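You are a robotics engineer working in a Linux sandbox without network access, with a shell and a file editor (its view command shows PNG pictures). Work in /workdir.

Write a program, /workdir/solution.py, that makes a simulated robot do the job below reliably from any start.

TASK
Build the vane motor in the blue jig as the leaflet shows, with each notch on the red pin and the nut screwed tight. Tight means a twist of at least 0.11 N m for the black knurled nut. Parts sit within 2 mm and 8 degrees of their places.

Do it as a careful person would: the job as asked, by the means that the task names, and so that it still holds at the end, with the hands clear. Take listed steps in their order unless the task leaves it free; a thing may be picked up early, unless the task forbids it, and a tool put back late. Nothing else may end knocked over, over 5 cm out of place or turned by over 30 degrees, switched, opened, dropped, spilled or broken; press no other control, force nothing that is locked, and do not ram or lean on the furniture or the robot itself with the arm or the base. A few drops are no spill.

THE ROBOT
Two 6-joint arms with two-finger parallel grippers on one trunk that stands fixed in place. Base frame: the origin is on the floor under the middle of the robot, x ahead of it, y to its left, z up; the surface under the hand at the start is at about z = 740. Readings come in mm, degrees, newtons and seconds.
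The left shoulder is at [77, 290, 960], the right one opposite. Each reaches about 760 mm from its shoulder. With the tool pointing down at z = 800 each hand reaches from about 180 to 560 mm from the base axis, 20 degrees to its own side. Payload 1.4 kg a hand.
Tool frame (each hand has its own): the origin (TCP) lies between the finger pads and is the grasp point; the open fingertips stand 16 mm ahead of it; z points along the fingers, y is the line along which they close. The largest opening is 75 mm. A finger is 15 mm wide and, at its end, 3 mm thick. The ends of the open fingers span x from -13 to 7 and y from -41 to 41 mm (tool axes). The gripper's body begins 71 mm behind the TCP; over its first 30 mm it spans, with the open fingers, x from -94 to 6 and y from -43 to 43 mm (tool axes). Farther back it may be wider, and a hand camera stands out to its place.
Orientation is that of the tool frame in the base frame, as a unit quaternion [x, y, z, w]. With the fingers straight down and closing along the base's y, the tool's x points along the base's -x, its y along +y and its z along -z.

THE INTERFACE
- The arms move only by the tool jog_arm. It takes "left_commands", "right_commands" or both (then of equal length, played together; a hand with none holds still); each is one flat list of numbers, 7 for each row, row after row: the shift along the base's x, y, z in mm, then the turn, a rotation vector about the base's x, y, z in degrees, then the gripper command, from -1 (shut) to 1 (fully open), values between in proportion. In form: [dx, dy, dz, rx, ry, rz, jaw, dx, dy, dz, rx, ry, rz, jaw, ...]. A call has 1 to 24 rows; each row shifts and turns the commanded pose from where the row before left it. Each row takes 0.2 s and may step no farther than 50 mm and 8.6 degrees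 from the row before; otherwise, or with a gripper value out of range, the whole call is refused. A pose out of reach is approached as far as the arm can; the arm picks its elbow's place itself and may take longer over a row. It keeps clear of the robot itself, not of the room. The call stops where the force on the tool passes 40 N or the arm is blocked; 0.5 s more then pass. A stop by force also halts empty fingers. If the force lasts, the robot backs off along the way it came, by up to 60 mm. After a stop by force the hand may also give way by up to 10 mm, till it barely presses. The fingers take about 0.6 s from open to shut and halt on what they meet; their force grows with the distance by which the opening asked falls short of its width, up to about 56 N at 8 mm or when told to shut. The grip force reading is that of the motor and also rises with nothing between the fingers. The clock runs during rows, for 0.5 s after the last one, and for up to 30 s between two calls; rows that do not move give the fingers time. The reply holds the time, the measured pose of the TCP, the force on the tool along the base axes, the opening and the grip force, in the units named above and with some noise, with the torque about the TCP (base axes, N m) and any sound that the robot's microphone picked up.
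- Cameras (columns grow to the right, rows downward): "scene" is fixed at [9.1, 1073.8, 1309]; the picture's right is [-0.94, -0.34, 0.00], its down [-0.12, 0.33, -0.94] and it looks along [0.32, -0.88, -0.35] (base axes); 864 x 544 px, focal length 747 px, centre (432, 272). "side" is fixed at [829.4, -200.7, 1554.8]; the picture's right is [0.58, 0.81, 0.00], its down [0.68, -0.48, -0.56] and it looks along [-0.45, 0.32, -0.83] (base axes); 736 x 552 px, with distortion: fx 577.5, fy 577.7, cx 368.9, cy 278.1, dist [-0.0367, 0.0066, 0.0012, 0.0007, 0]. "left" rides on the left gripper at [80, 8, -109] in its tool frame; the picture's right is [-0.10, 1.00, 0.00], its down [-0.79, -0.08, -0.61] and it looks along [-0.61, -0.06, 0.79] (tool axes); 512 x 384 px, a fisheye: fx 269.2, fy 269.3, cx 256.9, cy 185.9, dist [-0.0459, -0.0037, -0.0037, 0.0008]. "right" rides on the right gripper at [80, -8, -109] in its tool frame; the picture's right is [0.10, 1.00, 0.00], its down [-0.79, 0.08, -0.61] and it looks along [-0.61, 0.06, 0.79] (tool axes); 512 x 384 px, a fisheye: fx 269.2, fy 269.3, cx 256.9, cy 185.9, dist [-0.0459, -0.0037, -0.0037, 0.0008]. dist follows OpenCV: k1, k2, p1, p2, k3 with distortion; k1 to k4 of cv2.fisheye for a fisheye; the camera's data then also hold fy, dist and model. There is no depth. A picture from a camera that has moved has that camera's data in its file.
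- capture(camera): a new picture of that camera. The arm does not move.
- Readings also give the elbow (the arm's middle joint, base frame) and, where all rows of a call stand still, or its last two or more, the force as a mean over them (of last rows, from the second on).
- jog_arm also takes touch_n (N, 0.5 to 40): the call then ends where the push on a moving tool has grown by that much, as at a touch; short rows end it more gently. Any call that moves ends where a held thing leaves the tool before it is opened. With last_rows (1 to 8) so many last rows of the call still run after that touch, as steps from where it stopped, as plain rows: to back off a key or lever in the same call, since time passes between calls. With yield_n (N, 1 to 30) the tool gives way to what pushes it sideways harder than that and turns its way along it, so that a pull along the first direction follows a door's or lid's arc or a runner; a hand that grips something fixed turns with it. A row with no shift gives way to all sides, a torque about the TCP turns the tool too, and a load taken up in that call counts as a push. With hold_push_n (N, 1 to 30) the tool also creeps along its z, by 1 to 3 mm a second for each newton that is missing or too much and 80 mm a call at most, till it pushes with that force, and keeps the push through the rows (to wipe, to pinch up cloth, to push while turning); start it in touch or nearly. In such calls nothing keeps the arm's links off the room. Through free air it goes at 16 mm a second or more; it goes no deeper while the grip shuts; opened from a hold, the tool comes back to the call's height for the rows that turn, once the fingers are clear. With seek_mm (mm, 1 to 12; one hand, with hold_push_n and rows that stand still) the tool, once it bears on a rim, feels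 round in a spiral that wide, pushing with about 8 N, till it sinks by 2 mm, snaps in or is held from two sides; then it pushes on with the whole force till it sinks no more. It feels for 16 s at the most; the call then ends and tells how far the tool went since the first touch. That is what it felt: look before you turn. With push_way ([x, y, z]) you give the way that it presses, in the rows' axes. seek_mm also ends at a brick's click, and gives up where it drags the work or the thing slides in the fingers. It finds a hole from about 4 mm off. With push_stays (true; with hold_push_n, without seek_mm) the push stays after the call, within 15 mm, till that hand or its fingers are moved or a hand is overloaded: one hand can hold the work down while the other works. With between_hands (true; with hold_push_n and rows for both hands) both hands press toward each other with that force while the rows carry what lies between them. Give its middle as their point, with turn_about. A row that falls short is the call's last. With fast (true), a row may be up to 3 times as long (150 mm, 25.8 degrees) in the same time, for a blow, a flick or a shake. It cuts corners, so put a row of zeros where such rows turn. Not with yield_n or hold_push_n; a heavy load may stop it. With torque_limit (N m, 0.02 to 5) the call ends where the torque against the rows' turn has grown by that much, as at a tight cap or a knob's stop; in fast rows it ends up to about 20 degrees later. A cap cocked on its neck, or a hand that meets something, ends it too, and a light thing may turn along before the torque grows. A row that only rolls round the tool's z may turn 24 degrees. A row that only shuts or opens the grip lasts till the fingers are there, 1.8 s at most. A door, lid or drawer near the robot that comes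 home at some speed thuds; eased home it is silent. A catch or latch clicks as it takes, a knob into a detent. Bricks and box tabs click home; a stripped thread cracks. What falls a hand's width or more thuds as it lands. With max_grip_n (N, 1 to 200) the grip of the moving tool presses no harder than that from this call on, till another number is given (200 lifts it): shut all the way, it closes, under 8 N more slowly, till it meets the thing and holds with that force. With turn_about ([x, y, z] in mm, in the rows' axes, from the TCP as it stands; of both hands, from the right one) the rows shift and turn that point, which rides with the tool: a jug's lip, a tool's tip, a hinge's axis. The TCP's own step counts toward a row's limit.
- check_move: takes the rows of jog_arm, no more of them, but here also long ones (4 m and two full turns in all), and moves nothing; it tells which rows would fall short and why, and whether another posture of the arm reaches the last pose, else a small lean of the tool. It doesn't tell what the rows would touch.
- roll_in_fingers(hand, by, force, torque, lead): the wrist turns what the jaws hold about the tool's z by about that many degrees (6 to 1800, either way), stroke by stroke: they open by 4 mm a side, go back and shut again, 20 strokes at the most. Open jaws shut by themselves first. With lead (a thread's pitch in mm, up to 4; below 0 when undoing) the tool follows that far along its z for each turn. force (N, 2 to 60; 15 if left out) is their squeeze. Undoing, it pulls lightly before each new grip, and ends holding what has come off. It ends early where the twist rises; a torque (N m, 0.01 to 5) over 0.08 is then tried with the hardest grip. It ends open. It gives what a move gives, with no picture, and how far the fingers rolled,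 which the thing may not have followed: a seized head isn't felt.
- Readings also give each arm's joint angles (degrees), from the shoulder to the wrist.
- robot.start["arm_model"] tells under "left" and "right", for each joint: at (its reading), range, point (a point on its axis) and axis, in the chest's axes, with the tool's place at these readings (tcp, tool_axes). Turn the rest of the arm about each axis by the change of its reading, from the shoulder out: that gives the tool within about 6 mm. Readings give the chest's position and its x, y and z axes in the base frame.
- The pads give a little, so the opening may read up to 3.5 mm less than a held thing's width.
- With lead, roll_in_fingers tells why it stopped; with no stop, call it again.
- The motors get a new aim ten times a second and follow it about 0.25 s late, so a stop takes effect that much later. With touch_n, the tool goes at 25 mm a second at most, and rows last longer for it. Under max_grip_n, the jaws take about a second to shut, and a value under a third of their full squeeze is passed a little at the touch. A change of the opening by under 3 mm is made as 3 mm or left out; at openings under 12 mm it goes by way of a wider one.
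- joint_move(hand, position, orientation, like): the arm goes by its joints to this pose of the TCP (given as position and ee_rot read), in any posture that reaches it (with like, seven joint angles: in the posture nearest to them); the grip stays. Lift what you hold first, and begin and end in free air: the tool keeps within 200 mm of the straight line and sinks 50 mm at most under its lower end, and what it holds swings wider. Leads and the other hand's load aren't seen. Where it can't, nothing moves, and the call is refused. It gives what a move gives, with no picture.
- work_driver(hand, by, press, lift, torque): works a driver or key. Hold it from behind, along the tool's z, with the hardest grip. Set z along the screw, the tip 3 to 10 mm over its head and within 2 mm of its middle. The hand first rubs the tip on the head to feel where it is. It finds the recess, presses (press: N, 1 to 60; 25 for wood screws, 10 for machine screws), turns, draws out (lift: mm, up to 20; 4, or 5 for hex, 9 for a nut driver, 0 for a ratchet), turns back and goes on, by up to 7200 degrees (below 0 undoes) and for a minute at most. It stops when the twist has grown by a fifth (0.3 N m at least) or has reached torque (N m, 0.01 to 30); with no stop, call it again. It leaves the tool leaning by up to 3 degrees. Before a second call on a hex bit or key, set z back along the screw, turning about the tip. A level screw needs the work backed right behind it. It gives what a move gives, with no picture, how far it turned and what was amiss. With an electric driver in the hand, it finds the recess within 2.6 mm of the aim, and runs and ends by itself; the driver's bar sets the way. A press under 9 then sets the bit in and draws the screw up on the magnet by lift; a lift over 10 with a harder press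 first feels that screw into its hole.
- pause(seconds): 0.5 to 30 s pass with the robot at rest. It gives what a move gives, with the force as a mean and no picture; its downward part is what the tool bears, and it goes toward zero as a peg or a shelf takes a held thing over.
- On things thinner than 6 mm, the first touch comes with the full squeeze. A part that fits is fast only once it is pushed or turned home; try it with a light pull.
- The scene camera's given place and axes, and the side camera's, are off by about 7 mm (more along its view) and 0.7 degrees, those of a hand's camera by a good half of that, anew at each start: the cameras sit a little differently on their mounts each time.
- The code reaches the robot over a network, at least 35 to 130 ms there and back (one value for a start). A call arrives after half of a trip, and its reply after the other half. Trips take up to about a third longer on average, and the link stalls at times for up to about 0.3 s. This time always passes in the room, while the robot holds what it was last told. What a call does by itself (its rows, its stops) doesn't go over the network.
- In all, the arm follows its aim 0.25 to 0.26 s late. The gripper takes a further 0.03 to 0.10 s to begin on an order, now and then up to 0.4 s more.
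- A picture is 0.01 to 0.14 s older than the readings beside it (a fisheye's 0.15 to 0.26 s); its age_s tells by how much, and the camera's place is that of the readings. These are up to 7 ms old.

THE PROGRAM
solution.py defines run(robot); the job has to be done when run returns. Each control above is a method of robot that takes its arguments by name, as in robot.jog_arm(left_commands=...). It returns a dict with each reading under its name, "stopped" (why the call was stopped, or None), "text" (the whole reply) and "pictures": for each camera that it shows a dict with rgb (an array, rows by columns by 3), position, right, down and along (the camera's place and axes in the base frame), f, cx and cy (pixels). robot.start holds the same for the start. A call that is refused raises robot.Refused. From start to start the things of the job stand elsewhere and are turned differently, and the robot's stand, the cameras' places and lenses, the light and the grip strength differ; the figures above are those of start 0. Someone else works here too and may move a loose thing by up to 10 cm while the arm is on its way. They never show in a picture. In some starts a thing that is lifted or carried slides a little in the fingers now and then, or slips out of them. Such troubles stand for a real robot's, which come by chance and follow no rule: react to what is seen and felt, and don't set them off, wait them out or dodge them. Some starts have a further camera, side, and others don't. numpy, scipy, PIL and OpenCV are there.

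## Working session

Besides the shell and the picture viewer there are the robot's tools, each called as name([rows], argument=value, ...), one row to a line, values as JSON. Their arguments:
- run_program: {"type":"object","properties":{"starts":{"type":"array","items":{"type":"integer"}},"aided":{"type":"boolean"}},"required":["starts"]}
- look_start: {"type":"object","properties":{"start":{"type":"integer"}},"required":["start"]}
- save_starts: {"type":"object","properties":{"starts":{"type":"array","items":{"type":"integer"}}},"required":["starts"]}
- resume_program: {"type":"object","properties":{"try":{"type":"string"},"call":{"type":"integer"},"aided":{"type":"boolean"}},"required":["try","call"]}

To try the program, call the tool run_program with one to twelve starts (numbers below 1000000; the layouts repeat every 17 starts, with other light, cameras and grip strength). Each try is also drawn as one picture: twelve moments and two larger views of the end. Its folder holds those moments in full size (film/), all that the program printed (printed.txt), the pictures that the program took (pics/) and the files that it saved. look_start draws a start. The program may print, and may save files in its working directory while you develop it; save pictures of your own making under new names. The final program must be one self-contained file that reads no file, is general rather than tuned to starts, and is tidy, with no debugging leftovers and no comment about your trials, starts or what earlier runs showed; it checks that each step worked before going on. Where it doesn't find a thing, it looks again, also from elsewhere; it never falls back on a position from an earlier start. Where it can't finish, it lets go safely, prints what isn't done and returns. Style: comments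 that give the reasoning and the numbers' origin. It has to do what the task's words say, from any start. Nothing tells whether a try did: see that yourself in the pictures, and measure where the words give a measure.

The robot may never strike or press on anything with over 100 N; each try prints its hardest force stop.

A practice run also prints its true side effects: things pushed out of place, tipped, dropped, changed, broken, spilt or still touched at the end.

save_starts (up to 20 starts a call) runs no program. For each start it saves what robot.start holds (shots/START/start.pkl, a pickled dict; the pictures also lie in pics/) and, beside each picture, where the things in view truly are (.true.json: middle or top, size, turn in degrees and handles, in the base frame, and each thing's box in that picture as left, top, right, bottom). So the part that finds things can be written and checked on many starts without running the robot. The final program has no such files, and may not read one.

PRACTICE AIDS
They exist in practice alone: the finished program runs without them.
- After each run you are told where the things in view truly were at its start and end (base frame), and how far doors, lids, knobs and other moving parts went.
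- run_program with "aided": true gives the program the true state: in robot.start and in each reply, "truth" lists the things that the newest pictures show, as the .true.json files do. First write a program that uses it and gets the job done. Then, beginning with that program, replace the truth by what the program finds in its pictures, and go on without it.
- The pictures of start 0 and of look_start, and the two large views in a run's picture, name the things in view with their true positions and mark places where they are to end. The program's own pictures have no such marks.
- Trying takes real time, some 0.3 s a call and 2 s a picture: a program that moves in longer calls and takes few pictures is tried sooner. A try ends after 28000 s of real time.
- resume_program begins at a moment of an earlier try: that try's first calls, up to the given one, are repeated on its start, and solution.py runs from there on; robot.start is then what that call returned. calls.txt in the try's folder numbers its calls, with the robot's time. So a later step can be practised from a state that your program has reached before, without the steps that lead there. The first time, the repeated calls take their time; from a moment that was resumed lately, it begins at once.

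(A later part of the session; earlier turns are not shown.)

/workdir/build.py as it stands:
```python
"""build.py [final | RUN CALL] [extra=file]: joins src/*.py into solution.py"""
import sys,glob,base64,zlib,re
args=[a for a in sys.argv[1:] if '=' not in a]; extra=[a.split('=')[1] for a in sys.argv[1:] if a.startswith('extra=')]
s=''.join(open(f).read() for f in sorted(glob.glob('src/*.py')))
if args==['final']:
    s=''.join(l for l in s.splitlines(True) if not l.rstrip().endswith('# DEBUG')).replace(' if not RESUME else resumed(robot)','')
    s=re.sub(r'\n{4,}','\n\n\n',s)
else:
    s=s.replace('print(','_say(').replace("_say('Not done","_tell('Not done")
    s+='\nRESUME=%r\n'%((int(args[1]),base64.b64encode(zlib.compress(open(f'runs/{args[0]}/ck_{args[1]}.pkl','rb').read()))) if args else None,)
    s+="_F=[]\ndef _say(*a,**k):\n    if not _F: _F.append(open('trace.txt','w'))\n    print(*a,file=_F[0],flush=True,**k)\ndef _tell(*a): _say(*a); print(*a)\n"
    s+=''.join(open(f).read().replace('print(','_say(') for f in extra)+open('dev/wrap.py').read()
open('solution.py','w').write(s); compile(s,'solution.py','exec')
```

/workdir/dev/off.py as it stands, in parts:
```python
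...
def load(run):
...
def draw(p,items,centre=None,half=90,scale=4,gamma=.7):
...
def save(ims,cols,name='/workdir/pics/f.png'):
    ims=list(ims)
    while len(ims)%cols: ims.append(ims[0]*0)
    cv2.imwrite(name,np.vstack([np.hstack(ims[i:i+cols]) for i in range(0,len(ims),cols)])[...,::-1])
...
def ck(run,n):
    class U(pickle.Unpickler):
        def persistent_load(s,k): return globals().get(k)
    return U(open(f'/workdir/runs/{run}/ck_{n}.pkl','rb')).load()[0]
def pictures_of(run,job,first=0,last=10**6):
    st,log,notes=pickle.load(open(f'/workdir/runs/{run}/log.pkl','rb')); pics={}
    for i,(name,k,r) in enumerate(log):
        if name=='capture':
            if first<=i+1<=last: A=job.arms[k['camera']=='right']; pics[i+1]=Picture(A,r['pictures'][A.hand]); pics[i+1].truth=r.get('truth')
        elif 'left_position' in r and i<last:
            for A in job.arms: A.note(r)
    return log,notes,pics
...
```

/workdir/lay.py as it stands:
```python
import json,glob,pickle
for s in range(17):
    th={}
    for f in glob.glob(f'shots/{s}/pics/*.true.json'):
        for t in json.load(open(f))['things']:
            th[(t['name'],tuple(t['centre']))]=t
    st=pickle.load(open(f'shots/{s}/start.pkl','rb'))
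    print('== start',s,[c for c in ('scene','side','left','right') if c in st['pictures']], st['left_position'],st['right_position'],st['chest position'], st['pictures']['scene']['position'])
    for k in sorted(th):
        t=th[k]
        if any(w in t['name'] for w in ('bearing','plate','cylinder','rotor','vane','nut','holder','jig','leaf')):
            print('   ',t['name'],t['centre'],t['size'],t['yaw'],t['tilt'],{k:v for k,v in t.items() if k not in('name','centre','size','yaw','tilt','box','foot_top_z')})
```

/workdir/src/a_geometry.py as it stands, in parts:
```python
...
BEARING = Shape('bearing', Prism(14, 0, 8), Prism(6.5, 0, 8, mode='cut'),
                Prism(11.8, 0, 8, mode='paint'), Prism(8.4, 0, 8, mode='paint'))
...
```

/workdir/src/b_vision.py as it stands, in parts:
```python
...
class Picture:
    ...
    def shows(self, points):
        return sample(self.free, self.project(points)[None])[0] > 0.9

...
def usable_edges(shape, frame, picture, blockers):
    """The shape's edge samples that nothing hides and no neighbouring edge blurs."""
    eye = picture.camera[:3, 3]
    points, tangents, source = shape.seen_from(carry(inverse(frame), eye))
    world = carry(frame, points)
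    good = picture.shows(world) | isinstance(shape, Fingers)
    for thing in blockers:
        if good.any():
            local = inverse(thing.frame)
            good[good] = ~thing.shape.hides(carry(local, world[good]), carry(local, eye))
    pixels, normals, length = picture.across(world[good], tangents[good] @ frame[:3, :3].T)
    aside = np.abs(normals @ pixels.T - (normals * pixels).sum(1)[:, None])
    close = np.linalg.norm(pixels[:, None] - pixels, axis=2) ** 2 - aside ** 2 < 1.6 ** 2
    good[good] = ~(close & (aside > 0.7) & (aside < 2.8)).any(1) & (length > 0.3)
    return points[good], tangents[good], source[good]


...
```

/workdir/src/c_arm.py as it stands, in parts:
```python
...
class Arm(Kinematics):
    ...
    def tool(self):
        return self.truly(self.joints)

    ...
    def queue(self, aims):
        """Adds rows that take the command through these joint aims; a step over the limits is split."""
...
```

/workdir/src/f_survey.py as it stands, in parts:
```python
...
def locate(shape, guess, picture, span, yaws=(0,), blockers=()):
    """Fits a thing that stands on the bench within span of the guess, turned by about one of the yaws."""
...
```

```bash
cd /workdir && cat dev/wrap.py; grep -c . runs/017_start5/trace.txt; tail -5 runs/017_start5/trace.txt; ls runs/017_start0 runs/017_start0/pics | head -60; cat runs/017_start0/calls.txt | tail -8; python3 lay.py | head -80
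```

```text
# ======== practice wrapper ========
import pickle as _pk, traceback as _tb, time as _time, io as _io
np.set_printoptions(suppress=True,linewidth=200)
class _Log:
    def __init__(s,robot): s.r=robot; s.start=robot.start; s.Refused=robot.Refused; s.log=[]; s.notes=[]; s.base=0; s.start0=robot.start
    def __getattr__(s,name):
        f=getattr(s.r,name)
        def g(**k):
            r=f(**k); s.log.append((name,k,r)); return r
        return g
def _named(): return {k:v for k,v in globals().items() if isinstance(v,Shape) or (isinstance(v,type) and v.__module__==Shape.__module__)}
class _P(_pk.Pickler):
    def persistent_id(s,o):
        if o is LOG: return 'LOG'
        if isinstance(o,(Shape,type)): return next((k for k,v in _named().items() if v is o),None)
    def reducer_override(s,o):
        import copyreg
        if type(o) in _named().values() and not isinstance(o,Shape): return (copyreg._reconstructor,(type(o),object,None),o.__dict__)
        return NotImplemented
class _U(_pk.Unpickler):
    def persistent_load(s,k): return globals()[k]
def checkpoint(job):
    with open('ck_%d.pkl'%(LOG.base+len(LOG.log)),'wb') as f: _P(f).dump((job,LOG.start0))
def resumed(robot):
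    import base64,zlib
    job,LOG.start0=_U(_io.BytesIO(zlib.decompress(base64.b64decode(RESUME[1])))).load(); LOG.base=RESUME[0]
    return job
_run=run
def run(robot):
    global LOG
    LOG=_Log(robot); t=_time.process_time()
    LOG.start0={k:({c:{a:b for a,b in p.items() if a!='rgb'} for c,p in v.items()} if k=='pictures' else v) for k,v in robot.start.items()}
    try: _run(LOG)
    except BaseException: _tb.print_exc()
    print('calls',len(LOG.log),'cpu %.0f'%(_time.process_time()-t))
    _pk.dump((LOG.start0,LOG.log,LOG.notes),open('log.pkl','wb'))
36
== bearing call 34 left (0, 1.0) cost 0.1 at [273. -49.] to [390. 106. 760.] yaws [-6, 85]
   check holder 272 0.87 [ 1.6 -3.5  0.6 -0.1 -0.1  0.3] z 740.6
   check bearing 20 0.8 [ 1.7 -6.7  0.2 -0.  -0.  -0. ] z 740.2
   check bearing 5 0.5 [ 0.2 -1.4 -0.  -0.   0.  -0. ] z 740.0
Not done: the bearing is not where it was
runs/017_start0:
calls.txt
ck_34.pkl
film
film.png
log.pkl
pics
printed.txt
solution.py
trace.txt

runs/017_start0/pics:
000_left.json
000_left.png
000_right.json
000_right.png
000_scene.json
000_scene.png
000_side.json
000_side.png
004_left.json
004_left.png
006_left.json
006_left.png
009_left.json
009_left.png
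011_left.json
011_left.png
014_left.json
014_left.png
016_left.json
016_left.png
019_left.json
019_left.png
022_left.json
022_left.png
026_right.json
026_right.png
028_right.json
028_right.png
031_right.json
031_right.png
033_right.json
033_right.png
036_right.json
036_right.png
038_right.json
038_right.png
041_right.json
041_right.png
043_right.json
043_right.png
047_left.json
047_left.png
30 55.1 s capture
31 58.0 s jog_arm
32 58.1 s capture
33 61.4 s jog_arm
34 61.4 s capture
35 96.2 s jog_arm
36 100.6 s jog_arm
37 100.7 s capture
== start 0 ['scene', 'side', 'left', 'right'] [304.8, 138.8, 984.5] [286.7, -169.4, 1008.7] [-0.1, -0.1, 960.1] [   9.1 1073.8 1309. ]
    ball bearing [331.0, -7.0, 744.0] [28.0, 28.0, 8.0] 112.0 0 {}
    ball bearing [503.0, -141.0, 744.0] [28.0, 28.0, 8.0] -51.0 0 {}
    black knurled nut [581.0, -177.0, 748.0] [27.0, 27.0, 16.0] 7.0 0 {}
    bronze end plate [451.0, 224.0, 745.0] [58.0, 58.0, 10.0] -91.0 180 {}
    bronze end plate [552.0, 177.0, 745.0] [58.0, 58.0, 10.0] -141.0 0 {}
    dark motor cylinder [399.0, 74.0, 752.0] [58.0, 58.0, 24.0] 69.0 0 {}
    fibre vane [443.0, -35.0, 755.0] [10.0, 4.0, 23.0] -102.0 0 {}
    fibre vane [477.0, -42.0, 755.0] [10.0, 4.0, 23.0] -102.0 0 {}
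    fibre vane [510.0, -49.0, 755.0] [10.0, 4.0, 23.0] -102.0 0 {}
    fibre vane [543.0, -56.0, 755.0] [10.0, 4.0, 23.0] -102.0 0 {}
    nylon parts holder [522.0, -52.0, 756.0] [48.0, 192.0, 33.0] 78.0 0 {}
    slotted rotor [322.0, 137.0, 778.0] [40.0, 40.0, 76.0] -178.0 0 {}
== start 1 ['scene', 'side', 'left', 'right'] [259.4, 465.9, 982.5] [251.3, -102.4, 1006.2] [-0.3, 0.1, 960.0] [ 168.7 -641.9 1195.1]
    ball bearing [322.0, -99.0, 744.0] [28.0, 28.0, 8.0] -117.0 0 {}
    ball bearing [454.0, -171.0, 744.0] [28.0, 28.0, 8.0] 55.0 0 {}
    black knurled nut [495.0, 192.0, 748.0] [27.0, 27.0, 16.0] 79.0 0 {}
    bronze end plate [358.0, 225.0, 745.0] [58.0, 58.0, 10.0] -86.0 180 {}
    bronze end plate [586.0, 159.0, 745.0] [58.0, 58.0, 10.0] -17.0 0 {}
    dark motor cylinder [395.0, 93.0, 752.0] [58.0, 58.0, 24.0] -53.0 0 {}
    fibre vane [423.0, -27.0, 755.0] [10.0, 4.0, 23.0] -91.0 0 {}
    fibre vane [457.0, -28.0, 755.0] [10.0, 4.0, 23.0] -91.0 0 {}
    fibre vane [491.0, -29.0, 755.0] [10.0, 4.0, 23.0] -91.0 0 {}
    fibre vane [525.0, -29.0, 755.0] [10.0, 4.0, 23.0] -91.0 0 {}
    nylon parts holder [503.0, -29.0, 756.0] [48.0, 192.0, 33.0] 89.0 0 {}
    slotted rotor [578.0, -128.0, 778.0] [40.0, 40.0, 76.0] 1.0 0 {}
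    wooden bar holder [603.0, 572.0, 768.0] [210.0, 100.0, 16.0] -90.0 0 {}
== start 2 ['scene', 'side', 'left', 'right'] [266.5, 64.2, 984.8] [317.3, -233.2, 1030.7] [-0.1, -0.0, 959.9] [ 180.9  600.2 1234.9]
    ball bearing [370.0, -82.0, 744.0] [28.0, 28.0, 8.0] -81.0 0 {}
    ball bearing [606.0, -93.0, 744.0] [28.0, 28.0, 8.0] 19.0 0 {}
    black knurled nut [487.0, -297.0, 748.0] [27.0, 27.0, 16.0] 28.0 0 {}
    bronze end plate [458.0, 66.0, 745.0] [58.0, 58.0, 10.0] -85.0 180 {}
    bronze end plate [595.0, 93.0, 745.0] [58.0, 58.0, 10.0] -5.0 0 {}
    dark motor cylinder [571.0, 9.0, 752.0] [58.0, 58.0, 24.0] 49.0 0 {}
    fibre vane [399.0, -168.0, 755.0] [10.0, 4.0, 23.0] -109.0 0 {}
    fibre vane [431.0, -179.0, 755.0] [10.0, 4.0, 23.0] -109.0 0 {}
    fibre vane [463.0, -190.0, 755.0] [10.0, 4.0, 23.0] -109.0 0 {}
    fibre vane [495.0, -202.0, 755.0] [10.0, 4.0, 23.0] -109.0 0 {}
    nylon parts holder [475.0, -194.0, 756.0] [48.0, 192.0, 33.0] 71.0 0 {}
    slotted rotor [380.0, 1.0, 778.0] [40.0, 40.0, 76.0] 178.0 0 {}
== start 3 ['scene', 'side', 'left', 'right'] [290.8, 415.8, 1005.0] [277.0, -186.4, 1022.7] [0.0, -0.1, 960.0] [ 116.6 -722.  1177.5]
    ball bearing [430.0, -280.0, 744.0] [28.0, 28.0, 8.0] 125.0 0 {}
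    ball bearing [545.0, 40.0, 744.0] [28.0, 28.0, 8.0] -153.0 0 {}
    black knurled nut [272.0, -35.0, 748.0] [27.0, 27.0, 16.0] 94.0 0 {}
    bronze end plate [443.0, 110.0, 745.0] [58.0, 58.0, 10.0] -68.0 180 {}
    bronze end plate [527.0, 127.0, 745.0] [58.0, 58.0, 10.0] -89.0 0 {}
    dark motor cylinder [376.0, -5.0, 752.0] [58.0, 58.0, 24.0] -25.0 0 {}
    fibre vane [352.0, -174.0, 755.0] [10.0, 4.0, 23.0] -88.0 0 {}
    fibre vane [386.0, -173.0, 755.0] [10.0, 4.0, 23.0] -88.0 0 {}
    fibre vane [420.0, -172.0, 755.0] [10.0, 4.0, 23.0] -88.0 0 {}
    fibre vane [454.0, -170.0, 755.0] [10.0, 4.0, 23.0] -88.0 0 {}
    nylon parts holder [432.0, -171.0, 756.0] [48.0, 192.0, 33.0] 92.0 0 {}
    slotted rotor [296.0, -176.0, 778.0] [40.0, 40.0, 76.0] -91.0 0 {}
    wooden bar holder [553.0, 472.0, 768.0] [210.0, 100.0, 16.0] -90.0 0 {}
== start 4 ['scene', 'side', 'left', 'right'] [264.6, 87.0, 1025.0] [300.5, -143.7, 984.0] [0.1, 0.1, 960.0] [  75.3 -670.  1117. ]
    ball bearing [319.0, -101.0, 744.0] [28.0, 28.0, 8.0] 79.0 0 {}
    ball bearing [433.0, 141.0, 744.0] [28.0, 28.0, 8.0] -159.0 0 {}
    black knurled nut [256.0, -117.0, 748.0] [27.0, 27.0, 16.0] -57.0 0 {}
    bronze end plate [339.0, 217.0, 745.0] [58.0, 58.0, 10.0] -75.0 180 {}
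    bronze end plate [438.0, 221.0, 745.0] [58.0, 58.0, 10.0] -95.0 0 {}
    dark motor cylinder [193.0, 15.0, 752.0] [58.0, 58.0, 24.0] -112.0 0 {}
    fibre vane [267.0, -20.0, 755.0] [10.0, 4.0, 23.0] -97.0 0 {}
    fibre vane [301.0, -24.0, 755.0] [10.0, 4.0, 23.0] -97.0 0 {}
    fibre vane [335.0, -28.0, 755.0] [10.0, 4.0, 23.0] -97.0 0 {}
    fibre vane [369.0, -33.0, 755.0] [10.0, 4.0, 23.0] -97.0 0 {}
    leaflet [597.0, 3.0, 873.0] [420.0, 193.0, 265.0] -91.0 0 {}
    nylon parts holder [347.0, -30.0, 756.0] [48.0, 192.0, 33.0] 83.0 0 {}
    slotted rotor [246.0, 108.0, 778.0] [40.0, 40.0, 76.0] -23.0 0 {}
== start 5 ['scene', 'side', 'left', 'right'] [306.6, 128.5, 984.8] [308.7, -128.2, 984.3] [-0.0, -0.1, 960.1] [ 118.4  706.9 1248. ]
    ball bearing [279.0, -53.0, 744.0] [28.0, 28.0, 8.0] 36.0 0 {}
    ball bearing [287.0, -116.0, 744.0] [28.0, 28.0, 8.0] -13.0 0 {}
    black knurled nut [421.0, -213.0, 748.0] [27.0, 27.0, 16.0] -34.0 0 {}
    bronze end plate [238.0, 113.0, 745.0] [58.0, 58.0, 10.0] -105.0 180 {}
    bronze end plate [324.0, 98.0, 745.0] [58.0, 58.0, 10.0] 91.0 0 {}
    dark motor cylinder [466.0, 198.0, 752.0] [58.0, 58.0, 24.0] 36.0 0 {}
    fibre vane [356.0, -36.0, 755.0] [10.0, 4.0, 23.0] -76.0 0 {}
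    fibre vane [389.0, -28.0, 755.0] [10.0, 4.0, 23.0] -76.0 0 {}
    fibre vane [421.0, -20.0, 755.0] [10.0, 4.0, 23.0] -76.0 0 {}
    fibre vane [454.0, -11.0, 755.0] [10.0, 4.0, 23.0] -76.0 0 {}
    leaflet [651.0, -18.0, 873.0] [420.0, 193.0, 265.0] -89.0 0 {}Traceback (most recent call last):
  File "/workdir/lay.py", line 8, in <module>
    print('== start',s,[c for c in ('scene','side','left','right') if c in st['pictures']], st['left_position'],st['right_position'],st['chest position'], st['pictures']['scene']['position'])
    ~~~~~^^^^^^^^^^^^^^^^^^^^^^^^^^^^^^^^^^^^^^^^^^^^^^^^^^^^^^^^^^^^^^^^^^^^^^^^^^^^^^^^^^^^^^^^^^^^^^^^^^^^^^^^^^^^^^^^^^^^^^^^^^^^^^^^^^^^^^^^^^^^^^^^^^^^^^^^^^^^^^^^^^^^^^^^^^^^^^^^^^^^^^
BrokenPipeError: [Errno 32] Broken pipe
```

View /workdir/start0/pics/000_side.png

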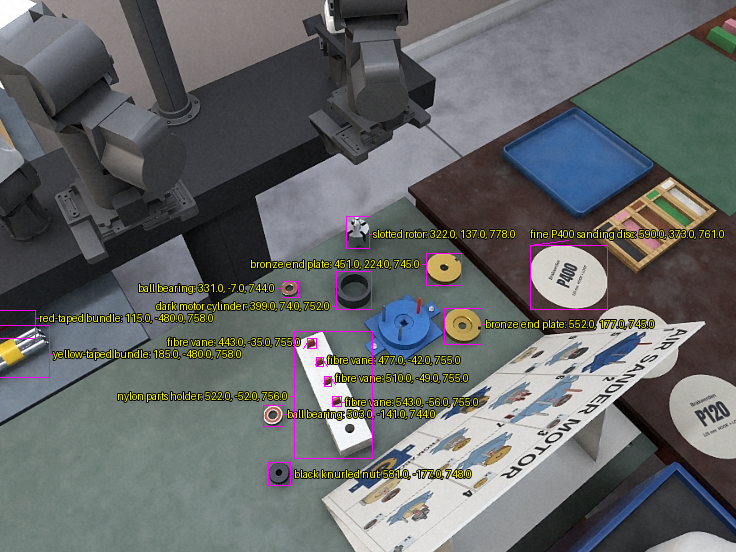

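```bash
cd /workdir && cat > dev/t20.py <<'E'
exec(open('/workdir/dev/off.py').read())
ims=[]
for run in ('017_start0','017_start5'):
    job=ck(run,34); log,notes,pics=pictures_of(run,job,37,37); p=pics[37]
    for b in job.bench.loose:
        if b.shape is BEARING and p.shows(b.frame[:3,3][None])[0] and np.linalg.norm(b.frame[:2,3]-p.tool[:2,3])<30:
            f=locate(BEARING,b.frame,p,16); print(f.count,f.support,np.linalg.norm(p.camera[:3,3]-b.frame[:3,3]))
            ims.append(draw(p,[(BEARING,f.frame)],f.frame[:3,3],40,8))
save(ims,2)
E
python3 dev/t20.py
```

```text
6 0.5454545454545454 241.25992780198777
5 0.5 240.79888370665208
```

View /workdir/pics/f.png

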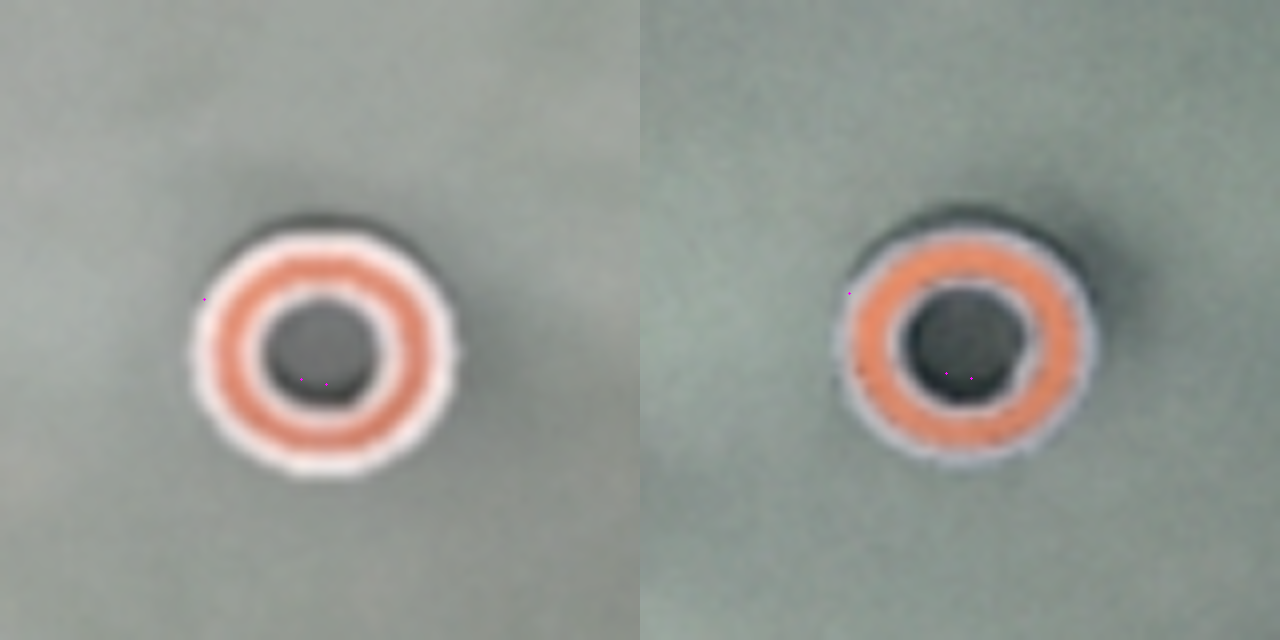

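```bash
cd /workdir && python3 - <<'E'
import re
s=open('src/b_vision.py').read()
s=s.replace("""    good[good] = ~(close & (aside > 0.7) & (aside < 2.8)).any(1) & (length > 0.3)
""","""    blurred = (close & (aside > 0.7) & (aside < 2.8)).any(1)
    # From afar that leaves too little of a bearing, but its rings blur alike on all sides.
    good[good] = ~(blurred & (blurred.sum() < 0.6 * len(blurred))) & (length > 0.3)
""")
open('src/b_vision.py','w').write(s)
E
python3 dev/t20.py; sed -n 1,40p dev/t17.py
```

```text
223 0.9210526315789473 241.25992780198777
222 0.8898678414096917 240.79888370665208
exec(open('dev/off.py').read())
import os
for s in range(17):
    run=SURVEYS[s]; st,log,notes=pickle.load(open(f'runs/{run}/log.pkl','rb')); job=ck(run,len(log))
    T=things_of([r.get('truth') for _,_,r in log]); out=[]
    F=[t for t in job.bench.loose if t.shape is not VANE]
    d=[min(((t.frame[:2,3]-u.frame[:2,3]) for u in T if u.shape is t.shape),key=np.linalg.norm) for t in F]; m=np.median(d,0)
    for t,e in zip(F,d):
        u=min((u for u in T if u.shape is t.shape),key=lambda u:apart(u.frame,t.frame)); per=360 if t.shape is HOLDER else PARTS[t.shape].period
        dy=wrapped(yaw_of(t.frame)-yaw_of(u.frame),per) if per else 0
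        if np.linalg.norm(e-m)>6 or abs(dy)>5: out.append('%s %s %d'%(t.shape.name,(e-m).round(),dy))
    tr=open(f'runs/{run}/trace.txt').read()
    print(s,len(F),'shift',m.round(),'jig',job.bench.calibration.jig[:2,3].round(),'views',tr.count('jig view')-tr.count('] None'),'; '.join(out),open(f'runs/{run}/printed.txt').read().split('Trouble')[-1][:50].strip() if len(F)<8 else '')
print()
for s in range(17):
    run=SURVEYS[s]; st,log,notes=pickle.load(open(f'runs/{run}/log.pkl','rb'))
    N=[n for n in notes if n[0]=='follow']; 
    for part in (N[:8],)+((N[9:],) if s<4 else ()):
      o=[]
      for j in range(6):
        lag=[(np.sign(n[1][j]),np.degrees(n[2][j]+n[3][j]+TRAIL[j]*np.sign(n[1][j]))) for n in part if abs(n[1][j])>1.5*TRAIL[j]]
        up=[l for g,l in lag if g>0]; dn=[l for g,l in lag if g<0]
        o.append('%5.1f/%4.1f'%(np.mean(up) if up else np.nan,np.mean(dn) if dn else np.nan))
      print(s,' '.join(o))
```

View /workdir/pics/f.png

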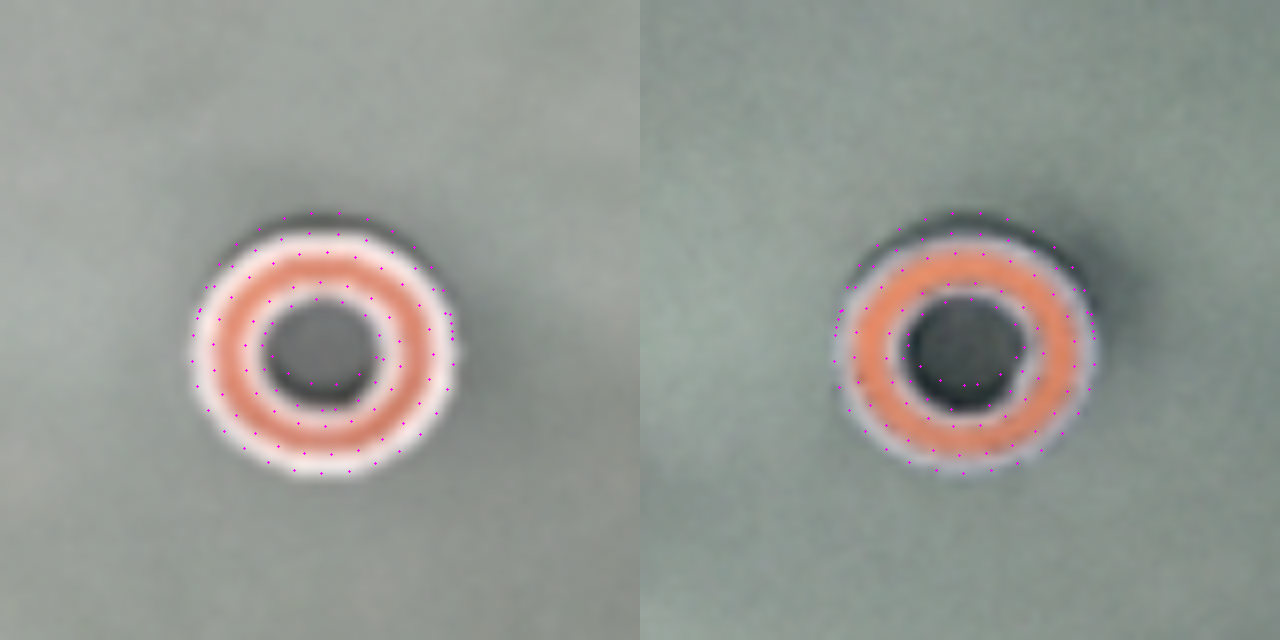

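```bash
cd /workdir && python3 build.py && echo ok
```

```text
ok
```

run_program(starts=[0,5], aided=true)

```text
start 0: the program ran to its end; ended at 118 s after 47 calls; force stops 0; side effects: vm bearing1 is still touched; picture: runs/018_start0/film.png
truly, at the start (base frame, mm): ball bearing middle [503.0, -141.0, 744.0], turned -51.0 degrees; bronze end plate middle [451.0, 224.0, 745.0], turned -91.0 degrees; ball bearing middle [331.0, -7.0, 744.0], turned 112.0 degrees; bronze end plate middle [552.0, 177.0, 745.0], turned -141.0 degrees; dark motor cylinder middle [399.0, 74.0, 752.0], turned 69.0 degrees; slotted rotor middle [322.0, 137.0, 778.0], turned -178.0 degrees; fibre vane middle [543.0, -56.0, 755.0], turned -102.0 degrees; fibre vane middle [510.0, -49.0, 755.0], turned -102.0 degrees; fibre vane middle [477.0, -42.0, 755.0], turned -102.0 degrees; fibre vane middle [443.0, -35.0, 755.0], turned -102.0 degrees; black knurled nut middle [581.0, -177.0, 748.0], turned 7.0 degrees; nylon parts holder middle [522.0, -52.0, 756.0], turned 78.0 degrees; yellow-taped bundle middle [185.0, -480.0, 758.0], turned -179.0 degrees; fine P400 sanding disc middle [590.0, 373.0, 761.0], turned 115.0 degrees; red-taped bundle middle [115.0, -480.0, 758.0], turned -180.0 degrees
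truly, at the end (base frame, mm): ball bearing middle [503.0, -141.0, 744.0], turned -51.0 degrees; bronze end plate middle [451.0, 224.0, 745.0], turned -91.0 degrees; ball bearing middle [502.0, 99.0, 777.0], turned -158.0 degrees; bronze end plate middle [552.0, 177.0, 745.0], turned -141.0 degrees; dark motor cylinder middle [399.0, 74.0, 752.0], turned 69.0 degrees; slotted rotor middle [322.0, 137.0, 778.0], turned -178.0 degrees; fibre vane middle [543.0, -56.0, 755.0], turned -102.0 degrees; fibre vane middle [510.0, -49.0, 755.0], turned -102.0 degrees; fibre vane middle [477.0, -42.0, 755.0], turned -102.0 degrees; fibre vane middle [443.0, -35.0, 755.0], turned -102.0 degrees; black knurled nut middle [581.0, -177.0, 748.0], turned 7.0 degrees; nylon parts holder middle [522.0, -52.0, 756.0], turned 78.0 degrees; leaflet middle [738.0, 61.0, 873.0], turned -90.0 degrees; yellow-taped bundle middle [185.0, -480.0, 758.0], turned -179.0 degrees; red-taped bundle middle [115.0, -480.0, 758.0], turned -180.0 degrees; fine P400 sanding disc middle [590.0, 373.0, 761.0], turned 115.0 degrees
truly, parts that move: brown tube carton left bottom flap turns from 90 (shut) to 0 (open) degrees: 0 at the start, 0 to 0 on the way, 0 at the end; brown tube carton left wall turns from 90 (shut) to 0 (open) degrees: 2 at the start, 2 to 2 on the way, 2 at the end
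Traceback (most recent call last):
  File "solution.py", line 1597, in run
    try: _run(LOG)
         ~~~~^^^^^
  File "solution.py", line 1553, in run
    job.build()
    ~~~~~~~~~^^
  File "solution.py", line 1547, in build
    self.move(*STEPS[len(self.bench.built)])
    ~~~~~~~~~^^^^^^^^^^^^^^^^^^^^^^^^^^^^^^^
  File "solution.py", line 1535, in move
    hand.insert()
    ~~~~~~~~~~~^^
  File "solution.py", line 1420, in insert
    arm.peck(self.target(ledge, spot), self.held[:3, 3], min(8, ledge - seat.aim), blocked)
    ~~~~~~~~^^^^^^^^^^^^^^^^^^^^^^^^^^^^^^^^^^^^^^^^^^^^^^^^^^^^^^^^^^^^^^^^^^^^^^^^^^^^^^^
  File "solution.py", line 739, in peck
    self.queue([high] * 2 * lift)
               ~~~~~~~~~~~^~~~~~
TypeError: can't multiply sequence by non-int of type 'numpy.bool'
calls 47 cpu 53

start 5: the program ran to its end; ended at 118 s after 46 calls; force stops 0; side effects: vm bearing1 is still touched; picture: runs/018_start5/film.png
truly, at the start (base frame, mm): ball bearing middle [287.0, -116.0, 744.0], turned -13.0 degrees; bronze end plate middle [238.0, 113.0, 745.0], turned -105.0 degrees; ball bearing middle [279.0, -53.0, 744.0], turned 36.0 degrees; bronze end plate middle [324.0, 98.0, 745.0], turned 91.0 degrees; dark motor cylinder middle [466.0, 198.0, 752.0], turned 36.0 degrees; slotted rotor middle [460.0, -118.0, 778.0], turned -125.0 degrees; fibre vane middle [454.0, -11.0, 755.0], turned -76.0 degrees; fibre vane middle [421.0, -20.0, 755.0], turned -76.0 degrees; fibre vane middle [389.0, -28.0, 755.0], turned -76.0 degrees; fibre vane middle [356.0, -36.0, 755.0], turned -76.0 degrees; black knurled nut middle [421.0, -213.0, 748.0], turned -34.0 degrees; nylon parts holder middle [433.0, -17.0, 756.0], turned 104.0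 degrees; fine P400 sanding disc middle [490.0, 373.0, 761.0], turned 115.0 degrees; leaflet middle [651.0, -18.0, 873.0], turned -89.0 degrees
truly, at the end (base frame, mm): ball bearing middle [287.0, -116.0, 744.0], turned -13.0 degrees; bronze end plate middle [238.0, 113.0, 745.0], turned -105.0 degrees; ball bearing middle [399.0, 99.0, 775.0], turned 128.0 degrees; bronze end plate middle [324.0, 98.0, 745.0], turned 91.0 degrees; dark motor cylinder middle [466.0, 198.0, 752.0], turned 36.0 degrees; slotted rotor middle [460.0, -118.0, 778.0], turned -125.0 degrees; fibre vane middle [454.0, -11.0, 755.0], turned -76.0 degrees; fibre vane middle [421.0, -20.0, 755.0], turned -76.0 degrees; fibre vane middle [389.0, -28.0, 755.0], turned -76.0 degrees; fibre vane middle [356.0, -36.0, 755.0], turned -76.0 degrees; black knurled nut middle [421.0, -213.0, 748.0], turned -34.0 degrees; nylon parts holder middle [433.0, -17.0, 756.0], turned 104.0 degrees; leaflet middle [651.0, -18.0, 873.0], turned -89.0 degrees; fine P400 sanding disc middle [490.0, 373.0, 761.0], turned 115.0 degrees; yellow-taped bundle middle [85.0, -480.0, 758.0], turned -179.0 degrees; red-taped bundle middle [15.0, -480.0, 758.0], turned -180.0 degrees
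Traceback (most recent call last):
  File "solution.py", line 1597, in run
    try: _run(LOG)
         ~~~~^^^^^
  File "solution.py", line 1553, in run
    job.build()
    ~~~~~~~~~^^
  File "solution.py", line 1547, in build
    self.move(*STEPS[len(self.bench.built)])
    ~~~~~~~~~^^^^^^^^^^^^^^^^^^^^^^^^^^^^^^^
  File "solution.py", line 1535, in move
    hand.insert()
    ~~~~~~~~~~~^^
  File "solution.py", line 1420, in insert
    arm.peck(self.target(ledge, spot), self.held[:3, 3], min(8, ledge - seat.aim), blocked)
    ~~~~~~~~^^^^^^^^^^^^^^^^^^^^^^^^^^^^^^^^^^^^^^^^^^^^^^^^^^^^^^^^^^^^^^^^^^^^^^^^^^^^^^^
  File "solution.py", line 739, in peck
    self.queue([high] * 2 * lift)
               ~~~~~~~~~~~^~~~~~
TypeError: can't multiply sequence by non-int of type 'numpy.bool'
calls 46 cpu 53
```

```bash
cd /workdir && sed -i 's/self.queue(\[high\] \* 2 \* lift)/self.queue([high] * 2 * int(lift))/' src/c_arm.py && sed -n '/== bearing/,$p' runs/018_start0/trace.txt; python3 -m pyflakes solution.py 2>&1 | head; python3 build.py && echo ok
```

```text
== bearing call 34 left (0, 1.0) cost 0.1 at [326. -10.] to [493. 100. 760.] yaws [-6, 84]
   check bearing 223 0.92 [-3.  -2.1  0.7 -0.  -0.  -0. ] z 740.7
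   check bearing 188 0.85 [-0.3 -0.8  0.3 -0.   0.   0. ] z 740.9
   at [ 1.8 -0.7  1.6] [-0.3 -0.4 -0.1]
   at [0.8 0.  0.4] [-0.3 -0.2  0.1]
   gripped 26.7 56.2
   held 159 0.77 [-0.7 -0.  -0.5 -0.  -0.3  0. ] total [ 0.5 -0.   0.3 -0.3 -0.   0.2]
   held 161 0.67 [ 0.2  0.   0.3 -0.   0.2 -0. ] total [ 0.7 -0.   0.6 -0.3  0.1  0.2]
   jig 570 0.94 [-0.6 -0.8 -0.6  0.2  0.   0.2] tilt 0.17
   held 160 0.6 [-0.1 -0.   0.2  0.1 -0.  -0. ] total [ 0.7 -0.   0.8 -0.2  0.1  0.2]
   jig 588 0.91 [-0.8 -1.3  0.2  0.   0.  -0.2] tilt 0.21
  over 4 [-0.2 -1.8 10.  -0.4  0.2  0. ] [0. 0.] 
python3.13: No module named pyflakes
ok
```

run_program(starts=[0,5], aided=true)

```text
start 0: the program ran to its end; ended at 115 s after 46 calls; force stops 0; side effects: vm bearing1 is still touched; picture: runs/019_start0/film.png
truly, at the start (base frame, mm): ball bearing middle [503.0, -141.0, 744.0], turned -51.0 degrees; bronze end plate middle [451.0, 224.0, 745.0], turned -91.0 degrees; ball bearing middle [331.0, -7.0, 744.0], turned 112.0 degrees; bronze end plate middle [552.0, 177.0, 745.0], turned -141.0 degrees; dark motor cylinder middle [399.0, 74.0, 752.0], turned 69.0 degrees; slotted rotor middle [322.0, 137.0, 778.0], turned -178.0 degrees; fibre vane middle [543.0, -56.0, 755.0], turned -102.0 degrees; fibre vane middle [510.0, -49.0, 755.0], turned -102.0 degrees; fibre vane middle [477.0, -42.0, 755.0], turned -102.0 degrees; fibre vane middle [443.0, -35.0, 755.0], turned -102.0 degrees; black knurled nut middle [581.0, -177.0, 748.0], turned 7.0 degrees; nylon parts holder middle [522.0, -52.0, 756.0], turned 78.0 degrees; yellow-taped bundle middle [185.0, -480.0, 758.0], turned -179.0 degrees; fine P400 sanding disc middle [590.0, 373.0,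 761.0], turned 115.0 degrees; red-taped bundle middle [115.0, -480.0, 758.0], turned -180.0 degrees
truly, at the end (base frame, mm): ball bearing middle [503.0, -141.0, 744.0], turned -51.0 degrees; bronze end plate middle [451.0, 224.0, 745.0], turned -91.0 degrees; ball bearing middle [501.0, 101.0, 776.0], turned -158.0 degrees; bronze end plate middle [552.0, 177.0, 745.0], turned -141.0 degrees; dark motor cylinder middle [399.0, 74.0, 752.0], turned 69.0 degrees; slotted rotor middle [322.0, 137.0, 778.0], turned -178.0 degrees; fibre vane middle [543.0, -56.0, 755.0], turned -102.0 degrees; fibre vane middle [510.0, -49.0, 755.0], turned -102.0 degrees; fibre vane middle [477.0, -42.0, 755.0], turned -102.0 degrees; fibre vane middle [443.0, -35.0, 755.0], turned -102.0 degrees; black knurled nut middle [581.0, -177.0, 748.0], turned 7.0 degrees; nylon parts holder middle [522.0, -52.0, 756.0], turned 78.0 degrees; leaflet middle [738.0, 61.0, 873.0], turned -90.0 degrees; yellow-taped bundle middle [185.0, -480.0, 758.0], turned -179.0 degrees; red-taped bundle middle [115.0, -480.0, 758.0], turned -180.0 degrees; fine P400 sanding disc middle [590.0, 373.0, 761.0], turned 115.0 degrees
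truly, parts that move: brown tube carton left bottom flap turns from 90 (shut) to 0 (open) degrees: 0 at the start, 0 to 0 on the way, 0 at the end; brown tube carton left wall turns from 90 (shut) to 0 (open) degrees: 2 at the start, 2 to 2 on the way, 2 at the end
Traceback (most recent call last):
  File "solution.py", line 1597, in run
    try: _run(LOG)
         ~~~~^^^^^
  File "solution.py", line 1553, in run
    job.build()
    ~~~~~~~~~^^
  File "solution.py", line 1547, in build
    self.move(*STEPS[len(self.bench.built)])
    ~~~~~~~~~^^^^^^^^^^^^^^^^^^^^^^^^^^^^^^^
  File "solution.py", line 1535, in move
    hand.insert()
    ~~~~~~~~~~~^^
  File "solution.py", line 1420, in insert
    arm.peck(self.target(ledge, spot), self.held[:3, 3], min(8, ledge - seat.aim), blocked)
    ~~~~~~~~^^^^^^^^^^^^^^^^^^^^^^^^^^^^^^^^^^^^^^^^^^^^^^^^^^^^^^^^^^^^^^^^^^^^^^^^^^^^^^^
  File "solution.py", line 739, in peck
    self.queue([high] * 2 * int(lift))
    ~~~~~~~~~~^^^^^^^^^^^^^^^^^^^^^^^^
  File "solution.py", line 639, in queue
    for aim in np.clip(aims, *self.limits):
               ~~~~~~~^^^^^^^^^^^^^^^^^^^^
ValueError: operands could not be broadcast together with shapes (0,) (6,) (6,) 
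calls 46 cpu 48

start 5: the program ran to its end; ended at 117 s after 46 calls; force stops 0; side effects: vm bearing1 is still touched; picture: runs/019_start5/film.png
truly, at the start (base frame, mm): ball bearing middle [287.0, -116.0, 744.0], turned -13.0 degrees; bronze end plate middle [238.0, 113.0, 745.0], turned -105.0 degrees; ball bearing middle [279.0, -53.0, 744.0], turned 36.0 degrees; bronze end plate middle [324.0, 98.0, 745.0], turned 91.0 degrees; dark motor cylinder middle [466.0, 198.0, 752.0], turned 36.0 degrees; slotted rotor middle [460.0, -118.0, 778.0], turned -125.0 degrees; fibre vane middle [454.0, -11.0, 755.0], turned -76.0 degrees; fibre vane middle [421.0, -20.0, 755.0], turned -76.0 degrees; fibre vane middle [389.0, -28.0, 755.0], turned -76.0 degrees; fibre vane middle [356.0, -36.0, 755.0], turned -76.0 degrees; black knurled nut middle [421.0, -213.0, 748.0], turned -34.0 degrees; nylon parts holder middle [433.0, -17.0, 756.0], turned 104.0 degrees; fine P400 sanding disc middle [490.0, 373.0, 761.0], turned 115.0 degrees; leaflet middle [651.0, -18.0, 873.0], turned -89.0 degrees
truly, at the end (base frame, mm): ball bearing middle [287.0, -116.0, 744.0], turned -13.0 degrees; bronze end plate middle [238.0, 113.0, 745.0], turned -105.0 degrees; ball bearing middle [399.0, 99.0, 775.0], turned 127.0 degrees; bronze end plate middle [324.0, 98.0, 745.0], turned 91.0 degrees; dark motor cylinder middle [466.0, 198.0, 752.0], turned 36.0 degrees; slotted rotor middle [460.0, -118.0, 778.0], turned -125.0 degrees; fibre vane middle [454.0, -11.0, 755.0], turned -76.0 degrees; fibre vane middle [421.0, -20.0, 755.0], turned -76.0 degrees; fibre vane middle [389.0, -28.0, 755.0], turned -76.0 degrees; fibre vane middle [356.0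, -36.0, 755.0], turned -76.0 degrees; black knurled nut middle [421.0, -213.0, 748.0], turned -34.0 degrees; nylon parts holder middle [433.0, -17.0, 756.0], turned 104.0 degrees; leaflet middle [651.0, -18.0, 873.0], turned -89.0 degrees; fine P400 sanding disc middle [490.0, 373.0, 761.0], turned 115.0 degrees; yellow-taped bundle middle [85.0, -480.0, 758.0], turned -179.0 degrees; red-taped bundle middle [15.0, -480.0, 758.0], turned -180.0 degrees
Traceback (most recent call last):
  File "solution.py", line 1597, in run
    try: _run(LOG)
         ~~~~^^^^^
  File "solution.py", line 1553, in run
    job.build()
    ~~~~~~~~~^^
  File "solution.py", line 1547, in build
    self.move(*STEPS[len(self.bench.built)])
    ~~~~~~~~~^^^^^^^^^^^^^^^^^^^^^^^^^^^^^^^
  File "solution.py", line 1535, in move
    hand.insert()
    ~~~~~~~~~~~^^
  File "solution.py", line 1420, in insert
    arm.peck(self.target(ledge, spot), self.held[:3, 3], min(8, ledge - seat.aim), blocked)
    ~~~~~~~~^^^^^^^^^^^^^^^^^^^^^^^^^^^^^^^^^^^^^^^^^^^^^^^^^^^^^^^^^^^^^^^^^^^^^^^^^^^^^^^
  File "solution.py", line 739, in peck
    self.queue([high] * 2 * int(lift))
    ~~~~~~~~~~^^^^^^^^^^^^^^^^^^^^^^^^
  File "solution.py", line 639, in queue
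    for aim in np.clip(aims, *self.limits):
               ~~~~~~~^^^^^^^^^^^^^^^^^^^^
ValueError: operands could not be broadcast together with shapes (0,) (6,) (6,) 
calls 46 cpu 48
```

```bash
cd /workdir && python3 - <<'E'
s=open('src/c_arm.py').read()
s=s.replace("""        self.queue([high] * 2 * int(lift))
""","""        self.queue([high] * (2 if lift else 1))
""")
open('src/c_arm.py','w').write(s)
E
python3 - <<'E'
import pickle
st,log,notes=pickle.load(open('/workdir/runs/019_start0/log.pkl','rb'))
for n,k,r in log[-5:-1]:
    print(n,{a:(b if not isinstance(b,list) else len(b)) for a,b in k.items()},{a:b for a,b in r.items() if a not in('pictures','truth')})
print({a:b for a,b in log[-1][2]['pictures']['left'].items() if a!='rgb'})
print(log[-1][2]['truth'][:2])
E
```

```text
capture {'camera': 'left'} {'stopped': None, 'text': 'taken', 'taken': ''}
jog_arm {'left_commands': 154} {'stopped': None, 'text': "clock: 112.0\nleft_position: [501.5, 93.9, 836.9]\nleft_ee_rot: [-0.653, 0.757, -0.016, 0.013]\nleft_ft_force: [-0.4, -0.2, 0.9]\nleft_mean force: [0.13, -0.57, 1.1]\nleft_ft_torque: [-0.02, 0.06, -0.03]\nleft_grip_width: 26.7\nleft_finger_force: 56.3\nleft_joint angles: [20.1, 49.3, 0.0, 67.0, 61.3, 90.4, 101.6]\nleft_elbow: [267.0, 224.1, 1132.2]\nright_position: [254.7, -329.6, 951.2]\nright_ee_rot: [-0.014, 1.0, 0.007, 0.005]\nright_ft_force: [2.1, 0.4, 0.1]\nright_mean force: [1.95, 0.0, 0.42]\nright_ft_torque: [0.05, -0.02, 0.05]\nright_grip_width: 75.0\nright_finger_force: 0.1\nright_joint angles: [-7.4, -7.0, 0.0, 117.6, 68.9, 89.1, -9.0]\nright_elbow: [47.9, -298.1, 1222.1]\nleft joints allow a turn about the tool's z of: [220.0, -10.0]\nchest position: [-0.1, -0.1, 960.1]\nchest axes: [[1.0, 0.0, 0.0], [0.0, 1.0, 0.0], [0.0, 0.0, 1.0]]", 'clock':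 112.0, 'left_position': [501.5, 93.9, 836.9], 'left_ee_rot': [-0.653, 0.757, -0.016, 0.013], 'left_ft_force': [-0.4, -0.2, 0.9], 'left_mean force': [0.13, -0.57, 1.1], 'left_ft_torque': [-0.02, 0.06, -0.03], 'left_grip_width': 26.7, 'left_finger_force': 56.3, 'left_joint angles': [20.1, 49.3, 0.0, 67.0, 61.3, 90.4, 101.6], 'left_elbow': [267.0, 224.1, 1132.2], 'right_position': [254.7, -329.6, 951.2], 'right_ee_rot': [-0.014, 1.0, 0.007, 0.005], 'right_ft_force': [2.1, 0.4, 0.1], 'right_mean force': [1.95, 0.0, 0.42], 'right_ft_torque': [0.05, -0.02, 0.05], 'right_grip_width': 75.0, 'right_finger_force': 0.1, 'right_joint angles': [-7.4, -7.0, 0.0, 117.6, 68.9, 89.1, -9.0], 'right_elbow': [47.9, -298.1, 1222.1], "left joints allow a turn about the tool's z of": [220.0, -10.0], 'chest position': [-0.1, -0.1, 960.1], 'chest axes': [[1.0, 0.0, 0.0], [0.0, 1.0, 0.0], [0.0, 0.0, 1.0]]}
capture {'camera': 'left'} {'stopped': None, 'text': 'taken', 'taken': ''}
jog_arm {'left_commands': 56} {'stopped': None, 'text': "clock: 114.7\nleft_position: [499.1, 94.3, 790.8]\nleft_ee_rot: [-0.655, 0.755, -0.023, 0.005]\nleft_ft_force: [0.0, -1.1, 1.6]\nleft_mean force: [0.15, -0.25, 1.07]\nleft_ft_torque: [0.08, 0.02, -0.03]\nleft_grip_width: 26.7\nleft_finger_force: 56.4\nleft_joint angles: [19.7, 52.1, 0.0, 73.1, 52.3, 89.2, 101.7]\nleft_elbow: [275.0, 223.2, 1121.9]\nright_position: [254.6, -329.6, 951.2]\nright_ee_rot: [-0.013, 1.0, 0.007, 0.005]\nright_ft_force: [2.4, 0.2, 1.2]\nright_mean force: [2.1, -0.08, 0.72]\nright_ft_torque: [0.04, 0.01, 0.02]\nright_grip_width: 75.0\nright_finger_force: 0.0\nright_joint angles: [-7.4, -7.0, 0.0, 117.6, 68.9, 89.1, -9.0]\nright_elbow: [47.9, -298.1, 1222.1]\nleft joints allow a turn about the tool's z of: [220.0, -10.0]\nchest position: [-0.1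, -0.1, 960.1]\nchest axes: [[1.0, 0.0, 0.0], [0.0, 1.0, 0.0], [0.0, 0.0, 1.0]]", 'clock': 114.7, 'left_position': [499.1, 94.3, 790.8], 'left_ee_rot': [-0.655, 0.755, -0.023, 0.005], 'left_ft_force': [0.0, -1.1, 1.6], 'left_mean force': [0.15, -0.25, 1.07], 'left_ft_torque': [0.08, 0.02, -0.03], 'left_grip_width': 26.7, 'left_finger_force': 56.4, 'left_joint angles': [19.7, 52.1, 0.0, 73.1, 52.3, 89.2, 101.7], 'left_elbow': [275.0, 223.2, 1121.9], 'right_position': [254.6, -329.6, 951.2], 'right_ee_rot': [-0.013, 1.0, 0.007, 0.005], 'right_ft_force': [2.4, 0.2, 1.2], 'right_mean force': [2.1, -0.08, 0.72], 'right_ft_torque': [0.04, 0.01, 0.02], 'right_grip_width': 75.0, 'right_finger_force': 0.0, 'right_joint angles': [-7.4, -7.0, 0.0, 117.6, 68.9, 89.1, -9.0], 'right_elbow': [47.9, -298.1, 1222.1], "left joints allow a turn about the tool's z of": [220.0, -10.0], 'chest position': [-0.1, -0.1, 960.1], 'chest axes': [[1.0, 0.0, 0.0], [0.0, 1.0, 0.0], [0.0, 0.0, 1.0]]}
{'position': array([476.1,  18.6, 900.7]), 'right': array([-0.9711,  0.2349, -0.0435]), 'down': array([0.1628, 0.784 , 0.599 ]), 'along': array([ 0.1749,  0.5746, -0.7996]), 'f': 269.2, 'cx': 256.9, 'cy': 185.9, 'fy': 269.3, 'dist': array([-0.0459, -0.0037, -0.0037,  0.0008]), 'model': 'fisheye', 'age_s': 0.182}
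[{'name': 'ball bearing', 'centre': [503.0, -141.0, 744.0], 'size': [28.0, 28.0, 8.0], 'yaw': -51.0, 'tilt': 0, 'foot_top_z': [740.0, 748.0]}, {'name': 'bronze end plate', 'centre': [451.0, 224.0, 745.0], 'size': [58.0, 58.0, 10.0], 'yaw': -91.0, 'tilt': 180, 'foot_top_z': [740.0, 750.0]}]
```

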